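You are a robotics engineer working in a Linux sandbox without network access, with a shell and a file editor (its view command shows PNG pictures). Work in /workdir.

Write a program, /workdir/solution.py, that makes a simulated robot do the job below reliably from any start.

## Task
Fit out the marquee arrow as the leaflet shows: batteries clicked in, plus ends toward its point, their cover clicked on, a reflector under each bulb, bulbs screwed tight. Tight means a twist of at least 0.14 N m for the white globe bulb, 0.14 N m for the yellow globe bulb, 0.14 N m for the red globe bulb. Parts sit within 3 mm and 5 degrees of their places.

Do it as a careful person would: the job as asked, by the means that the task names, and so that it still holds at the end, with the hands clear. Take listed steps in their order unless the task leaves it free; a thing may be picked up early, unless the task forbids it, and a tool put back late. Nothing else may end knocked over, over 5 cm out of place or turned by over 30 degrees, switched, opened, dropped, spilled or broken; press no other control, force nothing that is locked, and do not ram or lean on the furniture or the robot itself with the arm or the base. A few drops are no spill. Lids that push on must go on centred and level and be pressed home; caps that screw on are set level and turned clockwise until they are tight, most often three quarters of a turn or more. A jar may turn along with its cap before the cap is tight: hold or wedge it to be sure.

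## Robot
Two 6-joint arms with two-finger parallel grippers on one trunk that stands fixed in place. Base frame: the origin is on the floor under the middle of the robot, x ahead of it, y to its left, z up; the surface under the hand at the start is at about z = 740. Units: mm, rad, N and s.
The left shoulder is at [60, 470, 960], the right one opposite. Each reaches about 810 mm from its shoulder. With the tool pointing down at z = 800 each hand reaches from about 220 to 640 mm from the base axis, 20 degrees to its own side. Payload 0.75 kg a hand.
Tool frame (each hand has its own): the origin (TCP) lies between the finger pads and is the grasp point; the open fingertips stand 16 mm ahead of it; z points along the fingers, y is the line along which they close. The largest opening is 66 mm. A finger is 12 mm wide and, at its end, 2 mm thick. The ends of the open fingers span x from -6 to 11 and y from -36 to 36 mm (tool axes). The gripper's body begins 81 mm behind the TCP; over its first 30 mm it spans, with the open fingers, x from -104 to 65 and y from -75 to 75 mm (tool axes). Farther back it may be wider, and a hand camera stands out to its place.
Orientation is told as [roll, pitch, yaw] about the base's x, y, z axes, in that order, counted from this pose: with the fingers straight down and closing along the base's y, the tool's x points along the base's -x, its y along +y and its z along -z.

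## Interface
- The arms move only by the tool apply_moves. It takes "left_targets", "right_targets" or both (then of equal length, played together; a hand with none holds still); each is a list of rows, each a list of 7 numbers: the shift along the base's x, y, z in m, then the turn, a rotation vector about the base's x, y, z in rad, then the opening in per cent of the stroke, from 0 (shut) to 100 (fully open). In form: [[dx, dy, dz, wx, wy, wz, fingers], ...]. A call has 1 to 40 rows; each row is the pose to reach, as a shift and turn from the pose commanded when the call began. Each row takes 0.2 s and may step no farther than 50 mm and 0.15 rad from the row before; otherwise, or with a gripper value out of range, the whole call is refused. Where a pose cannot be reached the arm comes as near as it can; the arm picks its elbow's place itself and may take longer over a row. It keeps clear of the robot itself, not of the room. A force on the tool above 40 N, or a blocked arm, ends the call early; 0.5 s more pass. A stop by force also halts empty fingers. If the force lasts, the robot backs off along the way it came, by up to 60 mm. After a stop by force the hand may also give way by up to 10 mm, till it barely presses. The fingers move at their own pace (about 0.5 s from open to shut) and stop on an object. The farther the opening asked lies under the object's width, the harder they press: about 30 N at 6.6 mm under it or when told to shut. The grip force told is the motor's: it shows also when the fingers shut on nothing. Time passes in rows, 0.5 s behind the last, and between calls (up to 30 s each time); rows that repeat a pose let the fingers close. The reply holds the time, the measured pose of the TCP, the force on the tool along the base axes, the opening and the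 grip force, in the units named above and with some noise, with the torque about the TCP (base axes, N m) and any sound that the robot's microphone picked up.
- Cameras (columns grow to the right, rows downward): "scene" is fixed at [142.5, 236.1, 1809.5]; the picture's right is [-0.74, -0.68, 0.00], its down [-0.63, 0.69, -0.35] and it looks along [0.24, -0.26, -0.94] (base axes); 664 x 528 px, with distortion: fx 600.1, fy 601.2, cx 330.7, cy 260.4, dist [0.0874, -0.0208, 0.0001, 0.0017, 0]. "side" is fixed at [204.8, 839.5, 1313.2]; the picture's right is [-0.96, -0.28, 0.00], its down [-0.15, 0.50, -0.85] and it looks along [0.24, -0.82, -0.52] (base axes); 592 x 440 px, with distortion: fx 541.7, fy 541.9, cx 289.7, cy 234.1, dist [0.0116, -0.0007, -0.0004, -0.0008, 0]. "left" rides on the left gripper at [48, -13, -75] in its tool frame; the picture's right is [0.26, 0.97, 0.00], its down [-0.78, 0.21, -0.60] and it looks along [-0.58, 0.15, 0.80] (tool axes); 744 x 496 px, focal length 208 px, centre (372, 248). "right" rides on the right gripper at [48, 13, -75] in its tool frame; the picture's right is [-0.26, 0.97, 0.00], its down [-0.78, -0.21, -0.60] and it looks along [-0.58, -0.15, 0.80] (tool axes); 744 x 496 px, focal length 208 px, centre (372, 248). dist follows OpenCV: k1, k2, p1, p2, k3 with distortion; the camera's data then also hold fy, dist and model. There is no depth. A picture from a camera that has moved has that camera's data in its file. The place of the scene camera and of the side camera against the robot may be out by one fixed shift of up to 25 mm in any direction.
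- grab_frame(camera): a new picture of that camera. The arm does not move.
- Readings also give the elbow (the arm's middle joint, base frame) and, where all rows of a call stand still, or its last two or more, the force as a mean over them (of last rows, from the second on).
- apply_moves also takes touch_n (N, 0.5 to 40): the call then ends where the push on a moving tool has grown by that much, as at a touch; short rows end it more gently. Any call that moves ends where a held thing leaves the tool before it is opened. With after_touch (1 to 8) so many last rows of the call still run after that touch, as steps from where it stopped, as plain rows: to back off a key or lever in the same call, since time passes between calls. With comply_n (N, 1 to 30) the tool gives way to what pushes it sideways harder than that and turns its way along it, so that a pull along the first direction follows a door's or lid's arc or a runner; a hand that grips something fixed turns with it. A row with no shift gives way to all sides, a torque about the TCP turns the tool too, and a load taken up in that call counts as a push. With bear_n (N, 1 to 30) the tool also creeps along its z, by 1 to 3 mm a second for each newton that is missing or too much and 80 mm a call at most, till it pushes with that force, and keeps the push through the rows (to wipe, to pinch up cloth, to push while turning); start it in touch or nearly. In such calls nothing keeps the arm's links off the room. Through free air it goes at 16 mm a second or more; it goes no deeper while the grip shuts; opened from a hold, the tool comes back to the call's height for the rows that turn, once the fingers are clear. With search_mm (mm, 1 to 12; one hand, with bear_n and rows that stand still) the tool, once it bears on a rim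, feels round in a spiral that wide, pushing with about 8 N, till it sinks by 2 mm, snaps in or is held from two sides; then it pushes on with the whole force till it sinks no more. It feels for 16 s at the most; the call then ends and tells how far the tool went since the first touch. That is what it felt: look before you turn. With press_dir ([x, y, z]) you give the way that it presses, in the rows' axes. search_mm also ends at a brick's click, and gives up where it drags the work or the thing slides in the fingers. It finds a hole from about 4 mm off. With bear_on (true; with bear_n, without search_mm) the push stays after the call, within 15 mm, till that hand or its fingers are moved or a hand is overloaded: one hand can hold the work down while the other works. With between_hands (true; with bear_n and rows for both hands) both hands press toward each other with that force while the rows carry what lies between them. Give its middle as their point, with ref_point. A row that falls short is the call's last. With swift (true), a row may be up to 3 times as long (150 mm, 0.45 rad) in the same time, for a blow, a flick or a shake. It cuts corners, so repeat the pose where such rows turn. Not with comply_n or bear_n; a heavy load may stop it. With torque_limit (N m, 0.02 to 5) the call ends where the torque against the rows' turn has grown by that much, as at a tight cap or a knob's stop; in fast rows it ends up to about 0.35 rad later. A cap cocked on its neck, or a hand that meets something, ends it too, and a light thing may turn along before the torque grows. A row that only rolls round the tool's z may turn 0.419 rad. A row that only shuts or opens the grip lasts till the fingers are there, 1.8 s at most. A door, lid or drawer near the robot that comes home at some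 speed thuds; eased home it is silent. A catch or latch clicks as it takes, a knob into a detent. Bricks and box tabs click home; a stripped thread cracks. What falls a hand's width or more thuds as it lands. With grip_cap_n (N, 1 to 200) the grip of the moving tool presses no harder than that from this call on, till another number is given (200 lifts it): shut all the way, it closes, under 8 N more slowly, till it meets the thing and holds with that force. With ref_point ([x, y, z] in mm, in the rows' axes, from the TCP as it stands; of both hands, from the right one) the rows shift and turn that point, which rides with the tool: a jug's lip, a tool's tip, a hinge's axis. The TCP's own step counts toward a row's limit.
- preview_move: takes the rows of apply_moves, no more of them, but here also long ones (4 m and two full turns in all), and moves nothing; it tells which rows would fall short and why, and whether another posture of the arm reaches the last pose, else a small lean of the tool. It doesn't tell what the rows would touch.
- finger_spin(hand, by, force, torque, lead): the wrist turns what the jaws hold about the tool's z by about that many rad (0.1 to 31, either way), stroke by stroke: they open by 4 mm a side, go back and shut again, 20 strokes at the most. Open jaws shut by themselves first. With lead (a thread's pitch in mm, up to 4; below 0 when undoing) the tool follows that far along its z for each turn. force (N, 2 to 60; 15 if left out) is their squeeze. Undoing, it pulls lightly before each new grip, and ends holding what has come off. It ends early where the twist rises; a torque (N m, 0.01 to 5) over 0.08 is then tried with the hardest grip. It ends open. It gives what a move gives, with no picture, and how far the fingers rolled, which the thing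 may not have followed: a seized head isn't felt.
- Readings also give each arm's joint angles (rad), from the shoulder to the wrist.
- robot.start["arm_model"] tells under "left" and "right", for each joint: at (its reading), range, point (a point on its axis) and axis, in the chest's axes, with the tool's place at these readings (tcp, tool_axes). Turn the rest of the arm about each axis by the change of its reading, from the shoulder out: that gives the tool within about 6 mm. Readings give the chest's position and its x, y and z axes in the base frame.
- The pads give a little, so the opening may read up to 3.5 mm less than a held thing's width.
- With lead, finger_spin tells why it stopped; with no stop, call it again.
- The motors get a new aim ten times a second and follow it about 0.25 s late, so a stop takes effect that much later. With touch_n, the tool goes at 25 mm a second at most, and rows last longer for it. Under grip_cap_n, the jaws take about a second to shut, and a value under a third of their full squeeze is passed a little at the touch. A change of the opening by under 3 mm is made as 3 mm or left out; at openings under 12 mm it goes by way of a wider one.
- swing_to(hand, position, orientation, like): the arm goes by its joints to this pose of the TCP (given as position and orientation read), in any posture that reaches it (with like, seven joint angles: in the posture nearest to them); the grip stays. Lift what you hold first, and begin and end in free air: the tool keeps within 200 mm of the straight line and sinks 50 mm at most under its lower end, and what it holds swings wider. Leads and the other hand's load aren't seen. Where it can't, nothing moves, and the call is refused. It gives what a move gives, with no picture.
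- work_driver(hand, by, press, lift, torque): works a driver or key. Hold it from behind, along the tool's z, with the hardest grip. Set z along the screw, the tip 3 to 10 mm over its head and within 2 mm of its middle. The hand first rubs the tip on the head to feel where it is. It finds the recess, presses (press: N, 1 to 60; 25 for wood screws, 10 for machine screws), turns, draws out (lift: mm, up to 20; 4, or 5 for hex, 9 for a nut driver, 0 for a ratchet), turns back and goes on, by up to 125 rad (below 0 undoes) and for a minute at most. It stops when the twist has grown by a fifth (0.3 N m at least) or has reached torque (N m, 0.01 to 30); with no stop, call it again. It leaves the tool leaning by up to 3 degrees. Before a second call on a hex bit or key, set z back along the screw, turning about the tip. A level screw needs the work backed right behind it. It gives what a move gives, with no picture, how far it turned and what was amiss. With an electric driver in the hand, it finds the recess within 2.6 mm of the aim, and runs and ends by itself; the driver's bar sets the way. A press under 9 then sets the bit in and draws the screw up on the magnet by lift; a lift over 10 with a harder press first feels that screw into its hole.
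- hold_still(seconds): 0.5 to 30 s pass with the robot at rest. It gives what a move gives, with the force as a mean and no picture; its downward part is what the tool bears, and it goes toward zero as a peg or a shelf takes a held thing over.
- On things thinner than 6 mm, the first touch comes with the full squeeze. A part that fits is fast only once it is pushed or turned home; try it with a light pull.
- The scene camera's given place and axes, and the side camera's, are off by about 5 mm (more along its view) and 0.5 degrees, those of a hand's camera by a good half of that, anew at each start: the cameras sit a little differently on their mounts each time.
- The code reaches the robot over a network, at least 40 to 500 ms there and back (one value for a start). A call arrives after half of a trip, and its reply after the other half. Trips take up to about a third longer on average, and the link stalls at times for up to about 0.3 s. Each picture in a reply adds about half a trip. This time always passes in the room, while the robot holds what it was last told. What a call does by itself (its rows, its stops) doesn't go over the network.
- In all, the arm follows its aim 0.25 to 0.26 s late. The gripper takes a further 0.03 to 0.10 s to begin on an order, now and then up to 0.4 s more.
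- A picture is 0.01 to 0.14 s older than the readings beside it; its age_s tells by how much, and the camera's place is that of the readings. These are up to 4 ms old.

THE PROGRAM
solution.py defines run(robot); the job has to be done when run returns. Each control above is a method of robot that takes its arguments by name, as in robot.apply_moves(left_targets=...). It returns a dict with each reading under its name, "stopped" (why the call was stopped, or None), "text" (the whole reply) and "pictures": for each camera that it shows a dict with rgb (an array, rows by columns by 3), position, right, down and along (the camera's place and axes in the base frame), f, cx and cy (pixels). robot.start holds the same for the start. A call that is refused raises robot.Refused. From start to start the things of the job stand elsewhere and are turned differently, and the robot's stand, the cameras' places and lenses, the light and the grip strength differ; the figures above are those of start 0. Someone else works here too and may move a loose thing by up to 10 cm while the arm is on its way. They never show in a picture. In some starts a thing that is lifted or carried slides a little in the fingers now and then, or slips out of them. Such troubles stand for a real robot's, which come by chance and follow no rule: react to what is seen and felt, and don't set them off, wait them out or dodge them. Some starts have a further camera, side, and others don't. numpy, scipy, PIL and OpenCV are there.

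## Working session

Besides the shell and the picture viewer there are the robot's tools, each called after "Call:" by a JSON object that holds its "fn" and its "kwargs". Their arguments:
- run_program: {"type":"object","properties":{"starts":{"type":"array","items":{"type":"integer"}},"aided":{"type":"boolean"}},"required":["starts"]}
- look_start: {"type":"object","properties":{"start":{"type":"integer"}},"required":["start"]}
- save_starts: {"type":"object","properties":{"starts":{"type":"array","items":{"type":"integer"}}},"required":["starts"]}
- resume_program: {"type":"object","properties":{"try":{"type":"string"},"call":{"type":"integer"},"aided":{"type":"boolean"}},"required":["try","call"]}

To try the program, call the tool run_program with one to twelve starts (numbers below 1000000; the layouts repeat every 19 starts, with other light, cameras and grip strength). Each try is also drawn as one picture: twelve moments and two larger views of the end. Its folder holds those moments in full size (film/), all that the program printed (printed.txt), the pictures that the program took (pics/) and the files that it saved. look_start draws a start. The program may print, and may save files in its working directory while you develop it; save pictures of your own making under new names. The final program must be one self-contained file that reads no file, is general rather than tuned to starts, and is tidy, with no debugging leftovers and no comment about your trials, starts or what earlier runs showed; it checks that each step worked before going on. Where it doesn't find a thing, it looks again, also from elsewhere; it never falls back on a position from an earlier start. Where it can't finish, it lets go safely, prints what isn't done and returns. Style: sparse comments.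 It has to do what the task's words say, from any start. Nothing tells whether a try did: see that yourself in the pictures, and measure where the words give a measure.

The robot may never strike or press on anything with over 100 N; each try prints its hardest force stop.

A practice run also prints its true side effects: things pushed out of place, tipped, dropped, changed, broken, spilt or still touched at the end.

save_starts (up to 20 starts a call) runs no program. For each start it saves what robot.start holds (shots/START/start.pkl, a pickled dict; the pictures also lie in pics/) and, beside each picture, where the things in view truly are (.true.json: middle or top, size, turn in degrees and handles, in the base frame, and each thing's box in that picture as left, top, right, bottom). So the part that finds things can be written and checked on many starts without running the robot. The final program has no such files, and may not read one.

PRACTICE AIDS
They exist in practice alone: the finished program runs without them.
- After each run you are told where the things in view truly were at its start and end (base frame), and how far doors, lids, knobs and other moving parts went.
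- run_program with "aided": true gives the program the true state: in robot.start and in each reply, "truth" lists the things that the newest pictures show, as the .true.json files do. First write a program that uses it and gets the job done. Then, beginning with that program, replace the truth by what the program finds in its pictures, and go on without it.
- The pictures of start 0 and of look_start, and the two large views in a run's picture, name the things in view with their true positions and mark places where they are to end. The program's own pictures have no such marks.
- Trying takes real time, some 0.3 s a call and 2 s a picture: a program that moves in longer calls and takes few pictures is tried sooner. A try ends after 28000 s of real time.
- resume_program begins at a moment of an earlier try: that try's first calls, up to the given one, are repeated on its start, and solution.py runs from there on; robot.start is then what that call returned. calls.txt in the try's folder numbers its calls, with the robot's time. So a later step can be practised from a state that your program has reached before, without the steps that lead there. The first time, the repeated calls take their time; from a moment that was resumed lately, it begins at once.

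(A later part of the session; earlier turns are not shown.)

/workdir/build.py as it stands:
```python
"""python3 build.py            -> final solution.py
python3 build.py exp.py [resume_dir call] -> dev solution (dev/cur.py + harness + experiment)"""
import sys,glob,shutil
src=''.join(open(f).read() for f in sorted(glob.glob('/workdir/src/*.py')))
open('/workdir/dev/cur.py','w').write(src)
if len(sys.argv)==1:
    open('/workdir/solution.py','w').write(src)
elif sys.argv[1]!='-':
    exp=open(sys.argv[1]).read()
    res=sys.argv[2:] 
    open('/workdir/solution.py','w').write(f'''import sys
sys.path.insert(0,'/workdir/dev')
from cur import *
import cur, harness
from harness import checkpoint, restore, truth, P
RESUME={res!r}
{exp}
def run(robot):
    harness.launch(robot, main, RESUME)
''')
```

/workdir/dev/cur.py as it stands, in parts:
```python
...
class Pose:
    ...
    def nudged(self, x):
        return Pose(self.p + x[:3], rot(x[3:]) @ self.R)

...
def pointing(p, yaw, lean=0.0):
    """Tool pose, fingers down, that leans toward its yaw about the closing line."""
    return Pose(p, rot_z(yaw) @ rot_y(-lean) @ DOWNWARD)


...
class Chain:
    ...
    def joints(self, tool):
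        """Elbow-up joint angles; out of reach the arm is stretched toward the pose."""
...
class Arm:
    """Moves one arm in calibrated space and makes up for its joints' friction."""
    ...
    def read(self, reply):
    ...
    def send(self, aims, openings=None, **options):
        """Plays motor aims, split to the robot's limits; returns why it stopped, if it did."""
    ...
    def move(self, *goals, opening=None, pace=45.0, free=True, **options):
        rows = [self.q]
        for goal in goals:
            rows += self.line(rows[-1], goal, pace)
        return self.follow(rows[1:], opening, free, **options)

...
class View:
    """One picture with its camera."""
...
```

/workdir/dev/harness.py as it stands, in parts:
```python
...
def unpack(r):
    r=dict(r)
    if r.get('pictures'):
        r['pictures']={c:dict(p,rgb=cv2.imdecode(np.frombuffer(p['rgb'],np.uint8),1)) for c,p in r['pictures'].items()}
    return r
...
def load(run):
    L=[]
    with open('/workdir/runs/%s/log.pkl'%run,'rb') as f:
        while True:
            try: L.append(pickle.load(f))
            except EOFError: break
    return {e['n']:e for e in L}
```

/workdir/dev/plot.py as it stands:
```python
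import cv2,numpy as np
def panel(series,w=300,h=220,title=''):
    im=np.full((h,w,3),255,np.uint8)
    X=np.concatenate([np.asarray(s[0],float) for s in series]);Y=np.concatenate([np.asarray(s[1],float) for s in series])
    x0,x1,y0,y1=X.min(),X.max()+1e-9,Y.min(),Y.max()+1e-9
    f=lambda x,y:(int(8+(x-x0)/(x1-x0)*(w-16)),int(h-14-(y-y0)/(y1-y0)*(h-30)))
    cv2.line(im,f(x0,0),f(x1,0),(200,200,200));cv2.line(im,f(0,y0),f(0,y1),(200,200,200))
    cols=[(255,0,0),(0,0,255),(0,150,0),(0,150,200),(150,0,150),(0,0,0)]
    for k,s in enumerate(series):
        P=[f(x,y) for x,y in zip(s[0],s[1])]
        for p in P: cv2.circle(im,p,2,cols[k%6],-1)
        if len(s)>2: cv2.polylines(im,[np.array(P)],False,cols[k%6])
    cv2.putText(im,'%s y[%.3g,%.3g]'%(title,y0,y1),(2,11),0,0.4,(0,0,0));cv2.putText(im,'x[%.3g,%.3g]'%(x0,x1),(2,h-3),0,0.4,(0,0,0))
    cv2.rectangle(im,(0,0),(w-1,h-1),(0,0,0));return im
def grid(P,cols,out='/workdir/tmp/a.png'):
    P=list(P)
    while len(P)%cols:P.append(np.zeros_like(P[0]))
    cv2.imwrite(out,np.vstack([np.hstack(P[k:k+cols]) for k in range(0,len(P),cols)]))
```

```bash
cd /workdir && cat > dev/jl.py <<'E'
import sys;sys.path.insert(0,'/workdir/dev')
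from cur import *
from harness import load,unpack
np.set_printoptions(linewidth=220,suppress=True,precision=1)
def joint_log(run,h):
    L=load(run)
    class R: start=L[0]['r']
    arm=Arm(R,h);cmd=arm.command;out=[]
    for n,e in L.items():
        if e['name']=='apply_moves' and h+'_targets' in e['kw']:
            aims=[]
            for row in e['kw'][h+'_targets']:
                T=cmd.nudged(np.r_[np.array(row[:3])*1000,row[3:6]]);aims.append(arm.nominal.joints(T))
            cmd=T;arm.read(e['r']);out.append((n,np.array(aims),arm.q.copy(),e['r']['time_s'],e))
    return arm,out
if __name__=='__main__':
    arm,out=joint_log(sys.argv[1],sys.argv[2])
    f=lambda v:' '.join('%6.1f'%(x*1e3) for x in v)
    for a,b in zip(out,out[1:]):
        if int(sys.argv[3])<=b[0]<=int(sys.argv[4]): print('%3d %2d'%(b[0],len(b[1])),'dq',f(b[2]-a[2]),'| aim-q',f(b[1][-1]-b[2]),'| daim',f(b[1][-1]-a[1][-1]))
E
python3 dev/jl.py 004_start4 right 28 97
```

```text
 28 12 dq -153.2 -448.5  946.3 -369.2 -656.9 1209.1 | aim-q   -8.0  -19.7   11.5   -9.4  -26.3   19.1 | daim -154.5 -462.7  956.5 -381.6 -661.5 1228.2
 29  2 dq   -1.4    9.8   -4.0   -9.7   -1.4   15.6 | aim-q   -7.4    6.4  -10.2   -4.1  -17.5   12.6 | daim   -0.8   35.8  -25.7   -4.4    7.4    9.1
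 30  2 dq   -0.5    3.1   -8.6   11.6    8.3  -10.3 | aim-q   -6.9    4.3   -5.4   -2.4  -23.1    6.4 | daim    0.0    1.0   -3.7   13.3    2.8  -16.5
 31  4 dq   -2.6   35.9   14.4  -17.4  -51.5   22.3 | aim-q   -4.3    9.8    8.1  -19.1  -25.9   24.6 | daim    0.0   41.4   27.9  -34.1  -54.3   40.6
 32  2 dq    0.2    7.7   -7.8  -15.6    3.4   12.8 | aim-q    5.8    5.6   -6.6  -12.1  -20.1   20.1 | daim   10.3    3.5  -22.5   -8.7    9.2    8.3
 33 12 dq -119.9  -89.2  -20.3  527.8 -116.4 -1540.8 | aim-q   -5.5  -20.7   -4.4    9.8  -24.7   -8.9 | daim -131.2 -115.5  -18.1  549.6 -121.1 -1569.7
 34  2 dq   -0.0   -0.4    1.8   13.9    8.6  -18.5 | aim-q   -5.5  -21.0   14.0    9.8  -26.3   -9.4 | daim   -0.0   -0.7   20.2   13.9    7.0  -19.0
 35  2 dq   -1.7   -1.7    3.0    2.3  -12.7   -4.6 | aim-q   -3.8  -20.1   11.0    7.4  -27.3   -4.7 | daim    0.0   -0.8    0.0   -0.0  -13.6   -0.0
 36  4 dq   -0.8   36.4   13.6   19.7  -45.1  -12.2 | aim-q    7.1    6.9    8.2   -3.2  -25.4    0.7 | daim   10.1   63.4   10.8    9.1  -43.3   -6.9
 37  2 dq    2.3    3.9   -5.4  -18.9    2.5    8.3 | aim-q    6.9    5.9  -10.1   -5.2  -20.2    7.7 | daim    2.1    2.9  -23.8  -20.9    7.8   15.4
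 38 11 dq   55.3  -66.5   -6.4 -429.3  267.0 1348.8 | aim-q    5.3  -19.8   -3.4   -7.0  -21.9   16.5 | daim   53.7  -92.2    0.2 -431.1  265.3 1357.5
 39  2 dq   -1.8   -1.7    9.9   -4.9   -7.0   13.8 | aim-q   -5.6  -19.7   11.1   -3.9  -23.4   11.5 | daim  -12.8   -1.7   24.3   -1.8   -8.4    8.8
 40  2 dq   -0.2   -0.7   -4.9   14.8    9.6   -9.3 | aim-q   -5.5  -19.0   -5.6   -7.6  -22.4    5.7 | daim   -0.0   -0.0  -21.5   11.1   10.5  -15.0
 41  4 dq    0.2   36.5   17.9  -26.3  -59.2   18.2 | aim-q   -5.6    6.8    8.5  -15.9  -21.9   23.3 | daim    0.0   62.3   32.0  -34.6  -58.6   35.7
 42  2 dq   -0.2    2.6   -0.8  -17.4    3.8   23.0 | aim-q   -5.4    5.8  -12.6    1.5  -13.1    7.8 | daim    0.0    1.6  -21.9    0.0   12.6    7.5
 43  7 dq  114.2   25.4 -103.1  244.0   94.6 -583.0 | aim-q    3.5    3.8   -7.1    4.9  -19.9   -6.8 | daim  123.2   23.4  -97.6  247.4   87.8 -597.6
 44  2 dq   -0.4    1.1    1.7   -9.3   -6.3  -10.6 | aim-q   -8.8  -25.2   14.7    1.6  -26.3   -0.9 | daim  -12.8  -28.0   23.5  -12.6  -12.7   -4.6
 45  2 dq   -1.8   -8.3   10.1   11.0   -6.6   12.5 | aim-q   -7.7  -21.0    8.5    3.3  -19.7    2.6 | daim   -0.7   -4.1    3.8   12.7    0.0   16.0
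 46  4 dq   -3.8   39.7    2.8  -10.3  -35.2   -2.4 | aim-q   -3.9    5.1   10.3   -5.1  -26.1    5.0 | daim    0.0   65.8    4.6  -18.7  -41.5    0.0
 47  2 dq    0.4    4.6    3.0   -3.7   -6.5    0.1 | aim-q    6.0    1.2    9.5   -1.4  -25.9    7.3 | daim   10.3    0.7    2.2    0.0   -6.3    2.4
 48  8 dq -136.0 -226.9  295.1  248.1 -155.9 -995.5 | aim-q   -4.8  -16.6   15.5    6.3  -30.3   -8.8 | daim -146.7 -244.7  301.0  255.8 -160.4 -1011.6
 49  2 dq   -0.7    7.9    8.4   -0.5   -6.8   -5.8 | aim-q   -4.1    7.7   12.3   10.2  -28.0   -9.1 | daim    0.0   32.2    5.2    3.4   -4.5   -6.1
 50  2 dq    1.7   -2.2   -4.5    7.9    5.7   -3.6 | aim-q    5.4  -15.8   -4.4    6.2  -25.4   -5.5 | daim   11.2  -25.7  -21.2    3.9    8.3   -0.0
 51  4 dq    0.3   41.8   14.1    6.0  -56.7  -13.1 | aim-q   -5.9   10.5   12.2    7.2  -32.2   -6.4 | daim  -11.0   68.2   30.8    7.0  -63.5  -14.1
 52  2 dq   -1.7    3.4    0.5    4.7   -7.3    0.8 | aim-q   -4.9    9.9   -7.1    3.4  -25.7    5.4 | daim   -0.7    2.8  -18.8    1.0   -0.8   12.7
 53  4 dq   64.0  122.3 -341.7  -33.5  218.0   33.1 | aim-q    4.2    5.2  -10.3    2.9  -18.6   -1.8 | daim   73.1  117.6 -344.9  -34.1  225.1   25.8
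 54  2 dq   -1.1    2.1  -15.7   12.9   11.6  -13.7 | aim-q   -6.5  -27.3    2.3    5.4  -29.5   -5.4 | daim  -11.9  -30.3   -3.2   15.4    0.6  -17.3
 55  2 dq   -1.7   -8.5   14.2   -7.8  -12.3    0.6 | aim-q   -4.9  -26.2   18.7   -0.2  -33.8   10.4 | daim    0.0   -7.4   30.6  -13.4  -16.5   16.4
 56  4 dq   -0.1   27.0   26.0   11.8  -61.8   -1.6 | aim-q    6.2    7.4    5.4    4.8  -18.8   -1.0 | daim   10.9   60.7   12.8   16.8  -46.8  -13.0
 57  2 dq    1.4   11.5  -20.4   -5.4   26.3   -0.0 | aim-q    6.7    4.7   -5.4   -0.8  -24.1   -2.8 | daim    1.9    8.7  -31.2  -11.0   20.9   -1.9
 58  3 dq -107.8    4.9   39.6   21.0   13.1 -191.1 | aim-q   -5.1    7.1    6.5    5.8  -20.2   -5.6 | daim -119.6    7.3   51.5   27.6   17.0 -193.9
 59  2 dq   -2.3    5.2  -10.7   -2.0    5.0   -4.1 | aim-q   -3.7    4.3   -6.9   -1.0  -21.3   -4.3 | daim   -0.8    2.4  -24.0   -8.8    3.9   -2.8
 60  2 dq    1.8   -3.1    3.9   -6.1   -2.7    7.7 | aim-q    5.5  -20.4   11.9    5.0  -25.2   -1.3 | daim   11.0  -27.8   22.6    0.0   -6.6   10.7
 61  4 dq    1.4   34.0   16.1   18.6  -53.6  -18.9 | aim-q    4.1    9.7    3.7    7.4  -17.8   -9.4 | daim    0.0   64.1    8.0   21.0  -46.2  -27.0
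 62  2 dq   -0.4    9.3  -14.7   -4.6   21.4    1.2 | aim-q   -6.6    5.9   -7.7   -0.5  -23.8    1.2 | daim  -11.1    5.5  -26.1  -12.5   15.5   11.9
 63  5 dq   47.3  -92.6  -35.4  -25.9  208.0 -338.6 | aim-q    6.4  -23.6   -1.1    0.5  -23.8   -7.7 | daim   60.2 -122.1  -28.8  -24.8  208.1 -347.5
 64  2 dq    2.5   -5.6    7.9    2.7    1.5    2.7 | aim-q    5.9  -22.5   15.6    6.9  -25.3    0.6 | daim    2.0   -4.5   24.6    9.0   -0.0   11.0
 65  2 dq    1.7   -1.4    2.0   -2.1   -8.3   -7.3 | aim-q    4.2    4.5   -5.1    1.0  -22.9   -2.1 | daim    0.0   25.6  -18.8   -8.0   -6.0  -10.0
 66  4 dq   -0.5   35.9   13.1    6.8  -40.3   -1.6 | aim-q   -6.1    5.9   11.0    7.1  -24.7   -3.0 | daim  -10.8   37.2   29.3   12.9  -42.0   -2.6
 67  2 dq   -2.5    5.7   -9.6   -3.6    3.4   -0.7 | aim-q   -5.6    1.0    0.7    1.9  -29.9   -3.1 | daim   -1.9    0.8  -19.9   -8.8   -1.8   -0.8
 68 10 dq   79.3  148.6 -204.0 -142.4  135.6 1024.7 | aim-q    6.7    3.7   -7.1   -1.6  -21.4   13.5 | daim   91.6  151.2 -211.8 -146.0  144.1 1041.2
 69  5 dq    3.5   55.7   -0.6   -1.7  -61.0   15.1 | aim-q    4.7    3.8   -6.8   -0.6  -24.6    5.0 | daim    1.5   55.9   -0.3   -0.6  -64.2    6.6
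 70  2 dq    0.3    2.6   -4.7    1.1    5.7  -12.1 | aim-q   -6.4    1.2   -2.0    6.0  -21.5   -1.4 | daim  -10.8    0.0    0.0    7.7    8.8  -18.5
 71  2 dq   -1.8   -1.7   14.6    2.7  -10.9    3.4 | aim-q   -6.6  -22.0    6.1    3.3  -19.4    8.7 | daim   -2.1  -24.8   22.7    0.0   -8.9   13.6
 72  2 dq   -1.3   -2.6   -6.4   -2.5    8.8    1.2 | aim-q   -5.3  -20.3  -15.1   -2.2  -14.2    7.5 | daim    0.0   -0.8  -27.6   -8.0   14.0    0.0
 73  2 dq    0.0    0.7  -11.8   -1.2   -1.0   -0.5 | aim-q    5.0    4.0   -6.4   -1.0  -19.9   -1.4 | daim   10.3   25.0   -3.2   -0.0   -6.7   -9.4
 74  2 dq    0.4    1.6   19.1    5.0   -3.0   -6.1 | aim-q    5.2    6.4    1.3    1.5  -19.9    4.7 | daim    0.6    3.9   26.8    7.5   -3.0    0.0
 75  2 dq    1.4    2.9   -3.4   -9.0   -8.6    9.5 | aim-q    4.3    6.3  -13.2    2.4  -14.2    4.7 | daim    0.5    2.9  -17.9   -8.0   -3.0    9.4
 76  2 dq    0.2    4.8   -3.9    7.0    7.9   -4.9 | aim-q   -6.9    4.5   -9.3    3.5  -19.1   -0.3 | daim  -11.0    2.9    0.1    8.0    3.0  -10.0
 77  2 dq   -0.3    3.5   -3.0   -6.9  -10.2    2.7 | aim-q   -6.5    3.9   -6.2    2.4  -17.8    6.9 | daim   -0.0    2.9    0.0   -8.0   -9.0   10.0
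 78  2 dq   -0.3    3.3   -1.6    3.1    2.5    0.3 | aim-q   -5.7    3.5   -4.8    7.3  -23.3   -3.3 | daim    0.6    2.9   -0.1    8.0   -3.0  -10.0
 79  2 dq   -1.4   -2.7    5.4    2.9   -7.4   -3.1 | aim-q   -4.6    9.2    8.0    4.4  -18.9   -0.3 | daim   -0.3    3.0   18.1   -0.0   -2.9    0.0
 80  2 dq    1.0    1.9   -3.7   -2.4    4.5    5.4 | aim-q    5.1   10.4   -6.4   -1.1  -26.3    3.9 | daim   10.7    3.0  -18.0   -8.0   -2.9    9.5
 81  2 dq    1.2   -0.3    0.8   -3.5   -2.7   -2.1 | aim-q    3.8   13.6   -7.2   10.3  -26.6   -3.5 | daim   -0.1    3.0    0.0    8.0   -2.9   -9.5
 82  3 dq    0.4  -80.1  -10.4    6.3   96.4   -4.2 | aim-q   -7.0  -23.4   -8.9    4.3  -12.8    1.1 | daim  -10.4 -117.2  -12.1    0.2  110.2    0.4
 83  5 dq  108.3 -237.9  478.1   -3.1 -245.8  118.5 | aim-q    8.6  -15.8   11.4   -3.0  -26.3   10.0 | daim  123.9 -230.2  498.3  -10.3 -259.3  127.4
 84  5 dq    4.0   70.8   14.7   -3.0  -80.2   -6.2 | aim-q    8.5   12.8    4.4   -0.0  -26.0    5.6 | daim    3.9   99.3    7.8   -0.0  -79.9  -10.6
 85  2 dq    4.2    4.9  -11.2    6.5   -4.2   13.6 | aim-q    4.3   11.5   -9.0    1.2  -21.8    7.4 | daim    0.0    3.5  -24.7    7.7   -0.0   15.3
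 86  2 dq   -6.0   -3.6    7.5   -7.6   10.6   -9.4 | aim-q   -4.6  -10.7    6.1   -2.3  -21.9   -1.4 | daim  -14.8  -25.8   22.6  -11.1   10.5  -18.2
 87  2 dq    1.3    1.1   -4.3    7.1  -11.0    2.1 | aim-q    7.3   12.7  -10.6    3.2  -23.0    7.2 | daim   13.1   24.4  -20.9   12.6  -12.1   10.7
 88  2 dq    1.9    4.0    0.6   -6.9   12.6   -1.0 | aim-q    6.2    9.4    7.7   -0.5  -24.8   -1.3 | daim    0.8    0.7   18.8  -10.6   10.9   -9.5
 89  2 dq    0.3    2.9    0.4    7.4  -14.5    0.8 | aim-q   -4.6   10.6    8.1    4.5  -27.7   -2.2 | daim  -10.5    4.1    0.8   12.4  -17.4    0.0
 90  2 dq    0.2    2.8    0.3   -2.7    0.9    0.1 | aim-q   -4.7   11.4    7.3   -0.8  -31.7   -2.2 | daim    0.1    3.6   -0.5   -8.0   -3.1    0.0
 91  2 dq    0.5    3.2    1.8    0.2   -5.0    0.2 | aim-q   -5.7   11.8    5.8   -0.7  -30.8   -2.3 | daim   -0.6    3.6    0.3    0.3   -4.1    0.0
 92  2 dq   -0.3    4.4   -3.3   -0.2  -13.1   -0.5 | aim-q   -5.4   11.0   -8.8   -0.3  -21.3   -1.8 | daim   -0.0    3.6  -17.9    0.2   -3.6    0.0
 93  2 dq   -0.2    1.1    6.1   -2.4    0.9    1.5 | aim-q   -5.2   13.5    3.1    2.0  -19.7   -2.9 | daim   -0.0    3.6   18.0   -0.2    2.4    0.4
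 94  2 dq   -1.6    5.2   -6.3    5.7    7.1   -3.4 | aim-q   -3.6   12.0   -8.7    3.9  -30.3    0.2 | daim   -0.0    3.6  -18.1    7.6   -3.6   -0.3
 95  2 dq   -1.3   -1.5    2.8    2.9   -7.3   -0.5 | aim-q   -2.5   17.1    6.5   -7.1  -32.5   10.7 | daim   -0.1    3.6   17.9   -8.0   -9.6   10.0
 96  2 dq    0.2   -0.1    0.3    0.0   -0.2    0.2 | aim-q    7.9   20.9  -11.4   -7.1  -35.9   10.6 | daim   10.5    3.7  -17.6   -0.0   -3.5    0.0
 97  3 dq    2.1 -104.9  -17.3   -3.7  119.2    1.4 | aim-q    6.4  -14.4   -3.8   -2.8  -24.8    8.4 | daim    0.6 -140.2   -9.7    0.5  130.4   -0.8
```

```bash
cd /workdir && cat > tmp/q.py <<'E'
import sys;sys.path.insert(0,'/workdir/dev')
from jl import *
f=lambda v:' '.join('%6.1f'%(x*1e3) for x in v)
arm,out=joint_log('004_start4','right');L=load('004_start4')
for n,aims,q,t,e in out[:30]:
    j=np.delete(e['r']['right_joint angles'],2)*arm.nominal.signs
    s='%d %.1f '%(n,t)+f(j-q)
    if L[n+1]['name']=='grab_frame':
        v=View(unpack(L[n+1]['r'])['pictures']['right']);s+=' | pic '+f(arm.nominal.joints(v.pose*arm.nominal_mount.inv)-q)
    print(s)
print(L[17]['r']['text'],L[17]['r']['taken'])
E
python3 tmp/q.py
```

```text
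1 3.4    0.2   -0.4   -0.4   -0.0    0.9   -1.4
16 35.5   -0.6   -1.0    0.3   -1.6    2.2   -0.1 | pic    1.1   -0.6    0.3   -2.1    0.9    1.0
18 39.3   -0.4   -1.2    1.1    0.2   -0.2   -1.5 | pic    1.1   -1.4    2.6   -0.4   -0.0   -0.7
20 44.4    0.9   -0.6    0.8    0.7   -0.4   -1.2 | pic    1.4   -1.7    3.4   -2.1   -1.8    0.6
22 48.9   -0.7   -1.8    1.7    0.3   -1.4    0.2 | pic    0.7   -1.3    2.3    2.1   -1.2   -2.8
24 53.1    0.6    0.1   -0.3    0.2    2.0   -1.3 | pic    1.0   -1.2    1.0   -6.0    0.1    8.2
26 56.3    0.9    1.0   -1.4    0.0    1.9   -0.4 | pic    0.2   -0.7   -0.1    0.7    2.1   -1.6
28 60.1    0.1   -0.5    0.4   -0.8    0.9   -0.5
29 61.3    0.4   -0.3   -1.6    1.9    3.2   -4.1
30 62.5    0.9    0.6   -0.0    0.3   -1.1   -0.9
31 64.0   -0.5   -0.3    1.5    0.7   -2.6   -2.2
32 65.2   -0.7   -0.9    0.4    0.3    1.0   -1.0
33 68.3    0.2    1.3   -1.3   -0.5    2.4    0.8
34 69.5    0.2   -0.3   -0.1   -0.3    0.8   -1.7
35 70.6    0.9    1.4   -3.1   -0.7    3.5   -0.1
36 72.2    1.7    0.0    1.3   -1.3   -0.4    1.1
37 73.3    0.5    1.2   -0.2   -1.4    2.1   -0.2
38 76.3    0.1   -0.3   -0.8   -0.2    2.0   -1.9
39 77.5   -0.0   -0.6   -0.6   -0.2    2.0   -1.7
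40 78.6    0.2   -1.9    1.2    1.0   -0.6   -2.4
41 80.2   -0.0    0.6   -1.7    1.3    1.6   -1.6
42 81.3    0.2    1.0   -1.9    2.7    2.8   -3.6
43 83.5   -1.0    0.6   -0.8    1.7    0.2   -1.6
44 84.7   -0.6   -0.5    1.6    0.1   -0.5   -2.1
45 85.8    0.2    0.8   -1.5    1.0    1.1   -1.6
46 87.4   -0.0   -0.9    0.7   -0.7    1.2    0.9
47 88.5   -0.4   -0.5    1.7    0.0   -1.2    0.8
48 90.9   -0.4   -0.6   -0.3   -0.1    1.7   -0.7
49 92.0    0.3    0.5   -1.8    0.4    1.5    0.1
50 93.2    0.5   -0.3   -1.3   -1.5    0.8   -1.3
taken 
```

```bash
cd /workdir && cat > dev/e2.py <<'E'
def main(robot):
    R=Arm(robot,'right')
    R.move(pointing([420,-160,830],0.9,0.15))
    for k in range(5): R.send([R.aim])
    for j in range(6):
        st=[2,3,3,4,4,4][j]*1e-3
        for s in [1]*9+[-1]*14+[0]*2:
            a=R.aim.copy();a[j]+=s*st;R.send([a])
    for k in range(3): R.read(robot.hold_still(seconds=10))
E
python3 build.py dev/e2.py
```

```text
(no output)
```

Call:
{"fn": "run_program", "kwargs": {"starts": [4]}}

```text
start 4: the program ran to its end; ended at 184 s after 159 calls; force stops 0; side effects: none; picture: runs/005_start4/film.png
truly, at the start (base frame, mm): red marquee arrow middle [413.0, -20.0, 752.0], turned -90.0 degrees; silver reflector middle [366.0, 392.0, 752.0], turned 90.0 degrees; silver reflector middle [365.0, 314.0, 752.0], turned 90.0 degrees; silver reflector middle [365.0, 236.0, 752.0], turned 90.0 degrees; silver reflector middle [498.0, 343.0, 752.0], turned -150.0 degrees; silver reflector middle [460.0, 271.0, 752.0], turned 90.0 degrees; green battery middle [281.0, 384.0, 751.0], turned -90.0 degrees; green battery middle [280.0, 314.0, 751.0], turned 90.0 degrees; green battery middle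 [280.0, 244.0, 751.0], turned -90.0 degrees; battery cover middle [317.0, -327.0, 754.0], turned -80.0 degrees; white globe bulb middle [388.0, -395.0, 775.0], turned 90.0 degrees; white globe bulb middle [550.0, -263.0, 755.0], turned 94.0 degrees; yellow globe bulb middle [478.0, -429.0, 775.0], turned 90.0 degrees; yellow globe bulb middle [388.0, -315.0, 775.0], turned 90.0 degrees; red globe bulb middle [627.0, -331.0, 762.0], turned 160.0 degrees; bulb tray middle [388.0, -355.0, 749.0], turned -90.0 degrees
truly, at the end (base frame, mm): red marquee arrow middle [413.0, -20.0, 752.0], turned -90.0 degrees; silver reflector middle [366.0, 392.0, 752.0], turned 90.0 degrees; silver reflector middle [365.0, 314.0, 752.0], turned 90.0 degrees; silver reflector middle [365.0, 236.0, 752.0], turned 90.0 degrees; silver reflector middle [498.0, 343.0, 752.0], turned -150.0 degrees; silver reflector middle [460.0, 271.0, 752.0], turned 90.0 degrees; green battery middle [281.0, 384.0, 751.0], turned -90.0 degrees; green battery middle [280.0, 314.0, 751.0], turned 90.0 degrees; green battery middle [280.0, 244.0, 751.0], turned -90.0 degrees; battery cover middle [317.0, -327.0, 754.0], turned -80.0 degrees; white globe bulb middle [388.0, -395.0, 775.0], turned 90.0 degrees; white globe bulb middle [550.0, -263.0, 755.0], turned 94.0 degrees; yellow globe bulb middle [478.0, -429.0, 775.0], turned 90.0 degrees; yellow globe bulb middle [388.0, -315.0, 775.0], turned 90.0 degrees; red globe bulb middle [627.0, -331.0, 762.0], turned 160.0 degrees; bulb tray middle [388.0, -355.0, 749.0], turned -90.0 degrees
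```

```bash
cd /workdir && cat > tmp/q.py <<'E'
import sys;sys.path.insert(0,'/workdir/dev')
from jl import *
from plot import *
f=lambda v:' '.join('%6.1f'%(x*1e3) for x in v)
arm,out=joint_log('005_start4','right');L=load('005_start4')
A=np.array([o[1][-1] for o in out]);Q=np.array([o[2] for o in out]);J=np.array([np.delete(o[4]['r']['right_joint angles'],2)*arm.nominal.signs for o in out])
n=np.arange(len(A))
grid([panel([(n,(A-A[0])[:,j]*1e3,1),(n,(Q-A[0])[:,j]*1e3,1),(n,(J-A[0])[:,j]*1e3,1)],750,300,'j%d'%j) for j in range(6)],2)
for k in list(L)[-4:]: print(L[k]['r']['right_position'],L[k]['r']['right_orientation'],L[k]['r']['right_joint angles'],L[k]['r']['right_wrist_force'])
E
python3 tmp/q.py
```

```text
[428.8, -165.2, 834.0] [-0.023, -0.174, 0.92] [0.682, 0.49, 0.0, 1.665, 0.026, 0.812, -0.253] [1.3, 1.4, 0.3]
[428.6, -165.2, 833.9] [-0.023, -0.174, 0.92] [0.682, 0.49, 0.0, 1.667, 0.026, 0.812, -0.253] [1.0, 0.5, 0.5]
[428.6, -165.2, 833.8] [-0.023, -0.174, 0.922] [0.682, 0.49, 0.0, 1.667, 0.026, 0.81, -0.253] [0.4, -0.4, -0.7]
[428.5, -165.2, 833.8] [-0.023, -0.174, 0.922] [0.682, 0.49, 0.0, 1.667, 0.026, 0.81, -0.255] [0.4, 0.0, 0.3]
```

View /workdir/tmp/a.png

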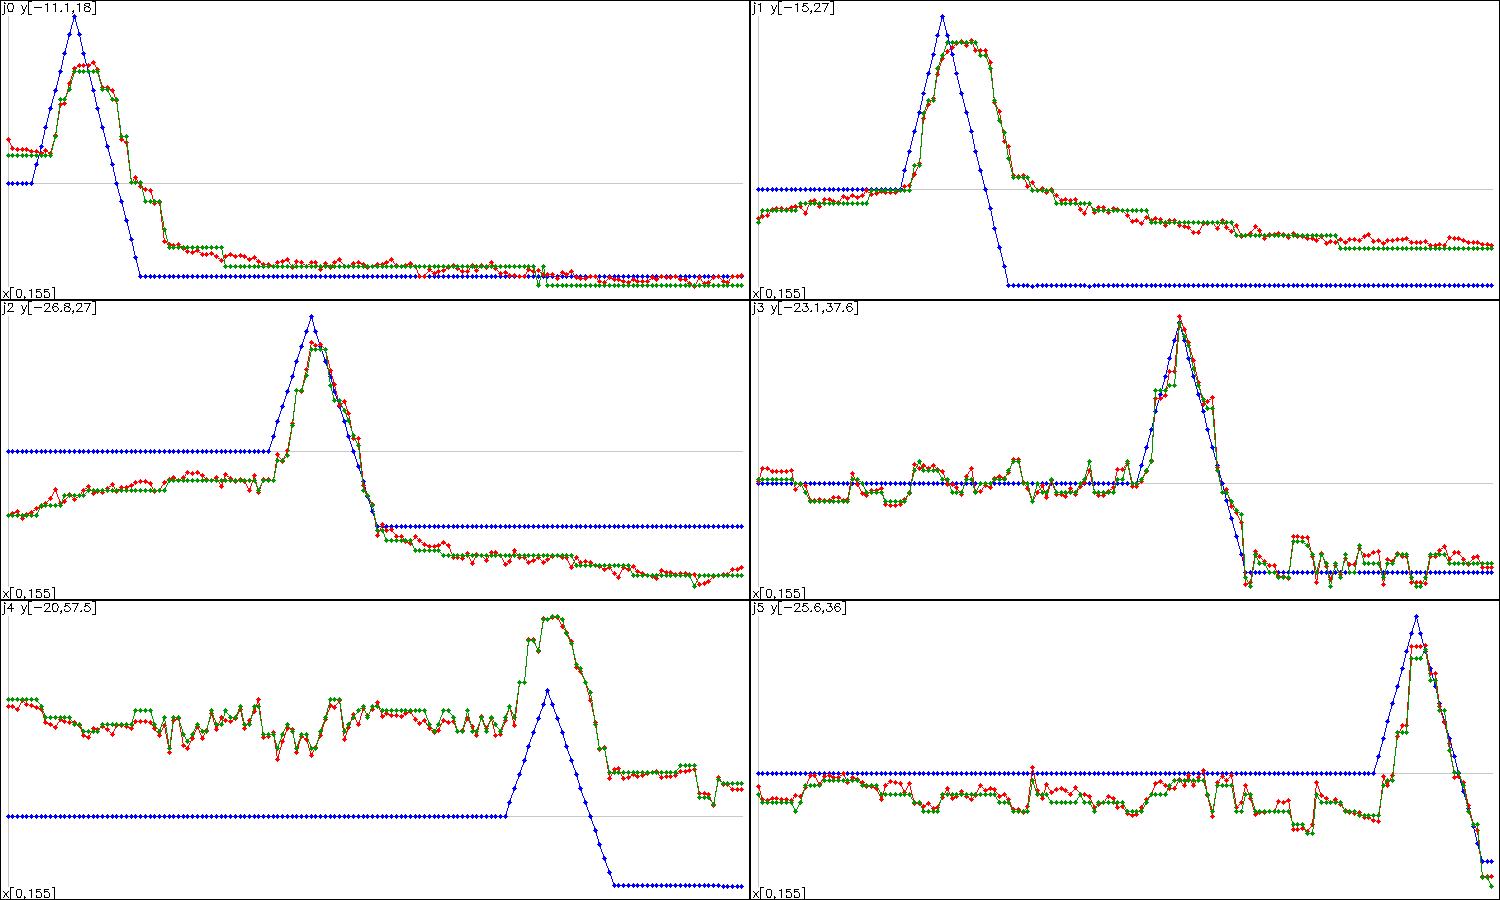

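```bash
cd /workdir && cat > dev/e2.py <<'E'
def main(robot):
    R=Arm(robot,'right')
    R.move(pointing([420,-160,830],0.9,0.15))
    for st,rows,kw in [(0,1,{}),(0.00005,1,{}),(0.00005,3,{}),(0.002,1,{}),(0.002,4,{}),(0.002,1,dict(touch_n=30)),(0.002,-6,{})]:
        for k in range(16):
            a=R.aim.copy();a[1]+=st*(-1)**k
            R.send([a]*rows if rows>0 else [R.aim+(a-R.aim)*t for t in np.linspace(0,1,7)[1:]],**kw)
E
python3 build.py dev/e2.py
```

```text
(no output)
```

Call:
{"fn": "run_program", "kwargs": {"starts": [4], "aided": true}}

```text
start 4: the program ran to its end; ended at 142 s after 113 calls; force stops 0; side effects: none; picture: runs/006_start4/film.png
truly, at the start (base frame, mm): red marquee arrow middle [413.0, -20.0, 752.0], turned -90.0 degrees; silver reflector middle [366.0, 392.0, 752.0], turned 90.0 degrees; silver reflector middle [365.0, 314.0, 752.0], turned 90.0 degrees; silver reflector middle [365.0, 236.0, 752.0], turned 90.0 degrees; silver reflector middle [498.0, 343.0, 752.0], turned -150.0 degrees; silver reflector middle [460.0, 271.0, 752.0], turned 90.0 degrees; green battery middle [281.0, 384.0, 751.0], turned -90.0 degrees; green battery middle [280.0, 314.0, 751.0], turned 90.0 degrees; green battery middle [280.0, 244.0, 751.0], turned -90.0 degrees; battery cover middle [317.0, -327.0, 754.0], turned -80.0 degrees; white globe bulb middle [388.0, -395.0, 775.0], turned 90.0 degrees; white globe bulb middle [550.0, -263.0, 755.0], turned 94.0 degrees; yellow globe bulb middle [478.0, -429.0, 775.0], turned 90.0 degrees; yellow globe bulb middle [388.0, -315.0, 775.0], turned 90.0 degrees; red globe bulb middle [627.0, -331.0, 762.0], turned 160.0 degrees; bulb tray middle [388.0, -355.0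, 749.0], turned -90.0 degrees
truly, at the end (base frame, mm): red marquee arrow middle [413.0, -20.0, 752.0], turned -90.0 degrees; silver reflector middle [366.0, 392.0, 752.0], turned 90.0 degrees; silver reflector middle [365.0, 314.0, 752.0], turned 90.0 degrees; silver reflector middle [365.0, 236.0, 752.0], turned 90.0 degrees; silver reflector middle [498.0, 343.0, 752.0], turned -150.0 degrees; silver reflector middle [460.0, 271.0, 752.0], turned 90.0 degrees; green battery middle [281.0, 384.0, 751.0], turned -90.0 degrees; green battery middle [280.0, 314.0, 751.0], turned 90.0 degrees; green battery middle [280.0, 244.0, 751.0], turned -90.0 degrees; battery cover middle [317.0, -327.0, 754.0], turned -80.0 degrees; white globe bulb middle [388.0, -395.0, 775.0], turned 90.0 degrees; white globe bulb middle [550.0, -263.0, 755.0], turned 94.0 degrees; yellow globe bulb middle [478.0, -429.0, 775.0], turned 90.0 degrees; yellow globe bulb middle [388.0, -315.0, 775.0], turned 90.0 degrees; red globe bulb middle [627.0, -331.0, 762.0], turned 160.0 degrees; bulb tray middle [388.0, -355.0, 749.0], turned -90.0 degrees
```

```bash
cd /workdir && sed -i 's/005_start4/006_start4/g' tmp/q.py && python3 tmp/q.py
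```

```text
[414.8, -166.6, 822.9] [0.007, -0.129, 0.897] [0.693, 0.504, 0.0, 1.682, 0.045, 0.833, -0.234] [1.1, 1.2, 0.0]
[414.7, -166.7, 822.8] [0.007, -0.129, 0.897] [0.693, 0.504, 0.0, 1.682, 0.045, 0.833, -0.234] [1.4, 0.7, -0.1]
[414.7, -166.8, 822.7] [0.007, -0.129, 0.897] [0.693, 0.504, 0.0, 1.682, 0.045, 0.833, -0.234] [1.5, 1.6, 0.3]
[414.5, -167.0, 822.7] [0.007, -0.127, 0.897] [0.693, 0.504, 0.0, 1.682, 0.045, 0.834, -0.234] [-1.3, -0.2, -1.5]
```

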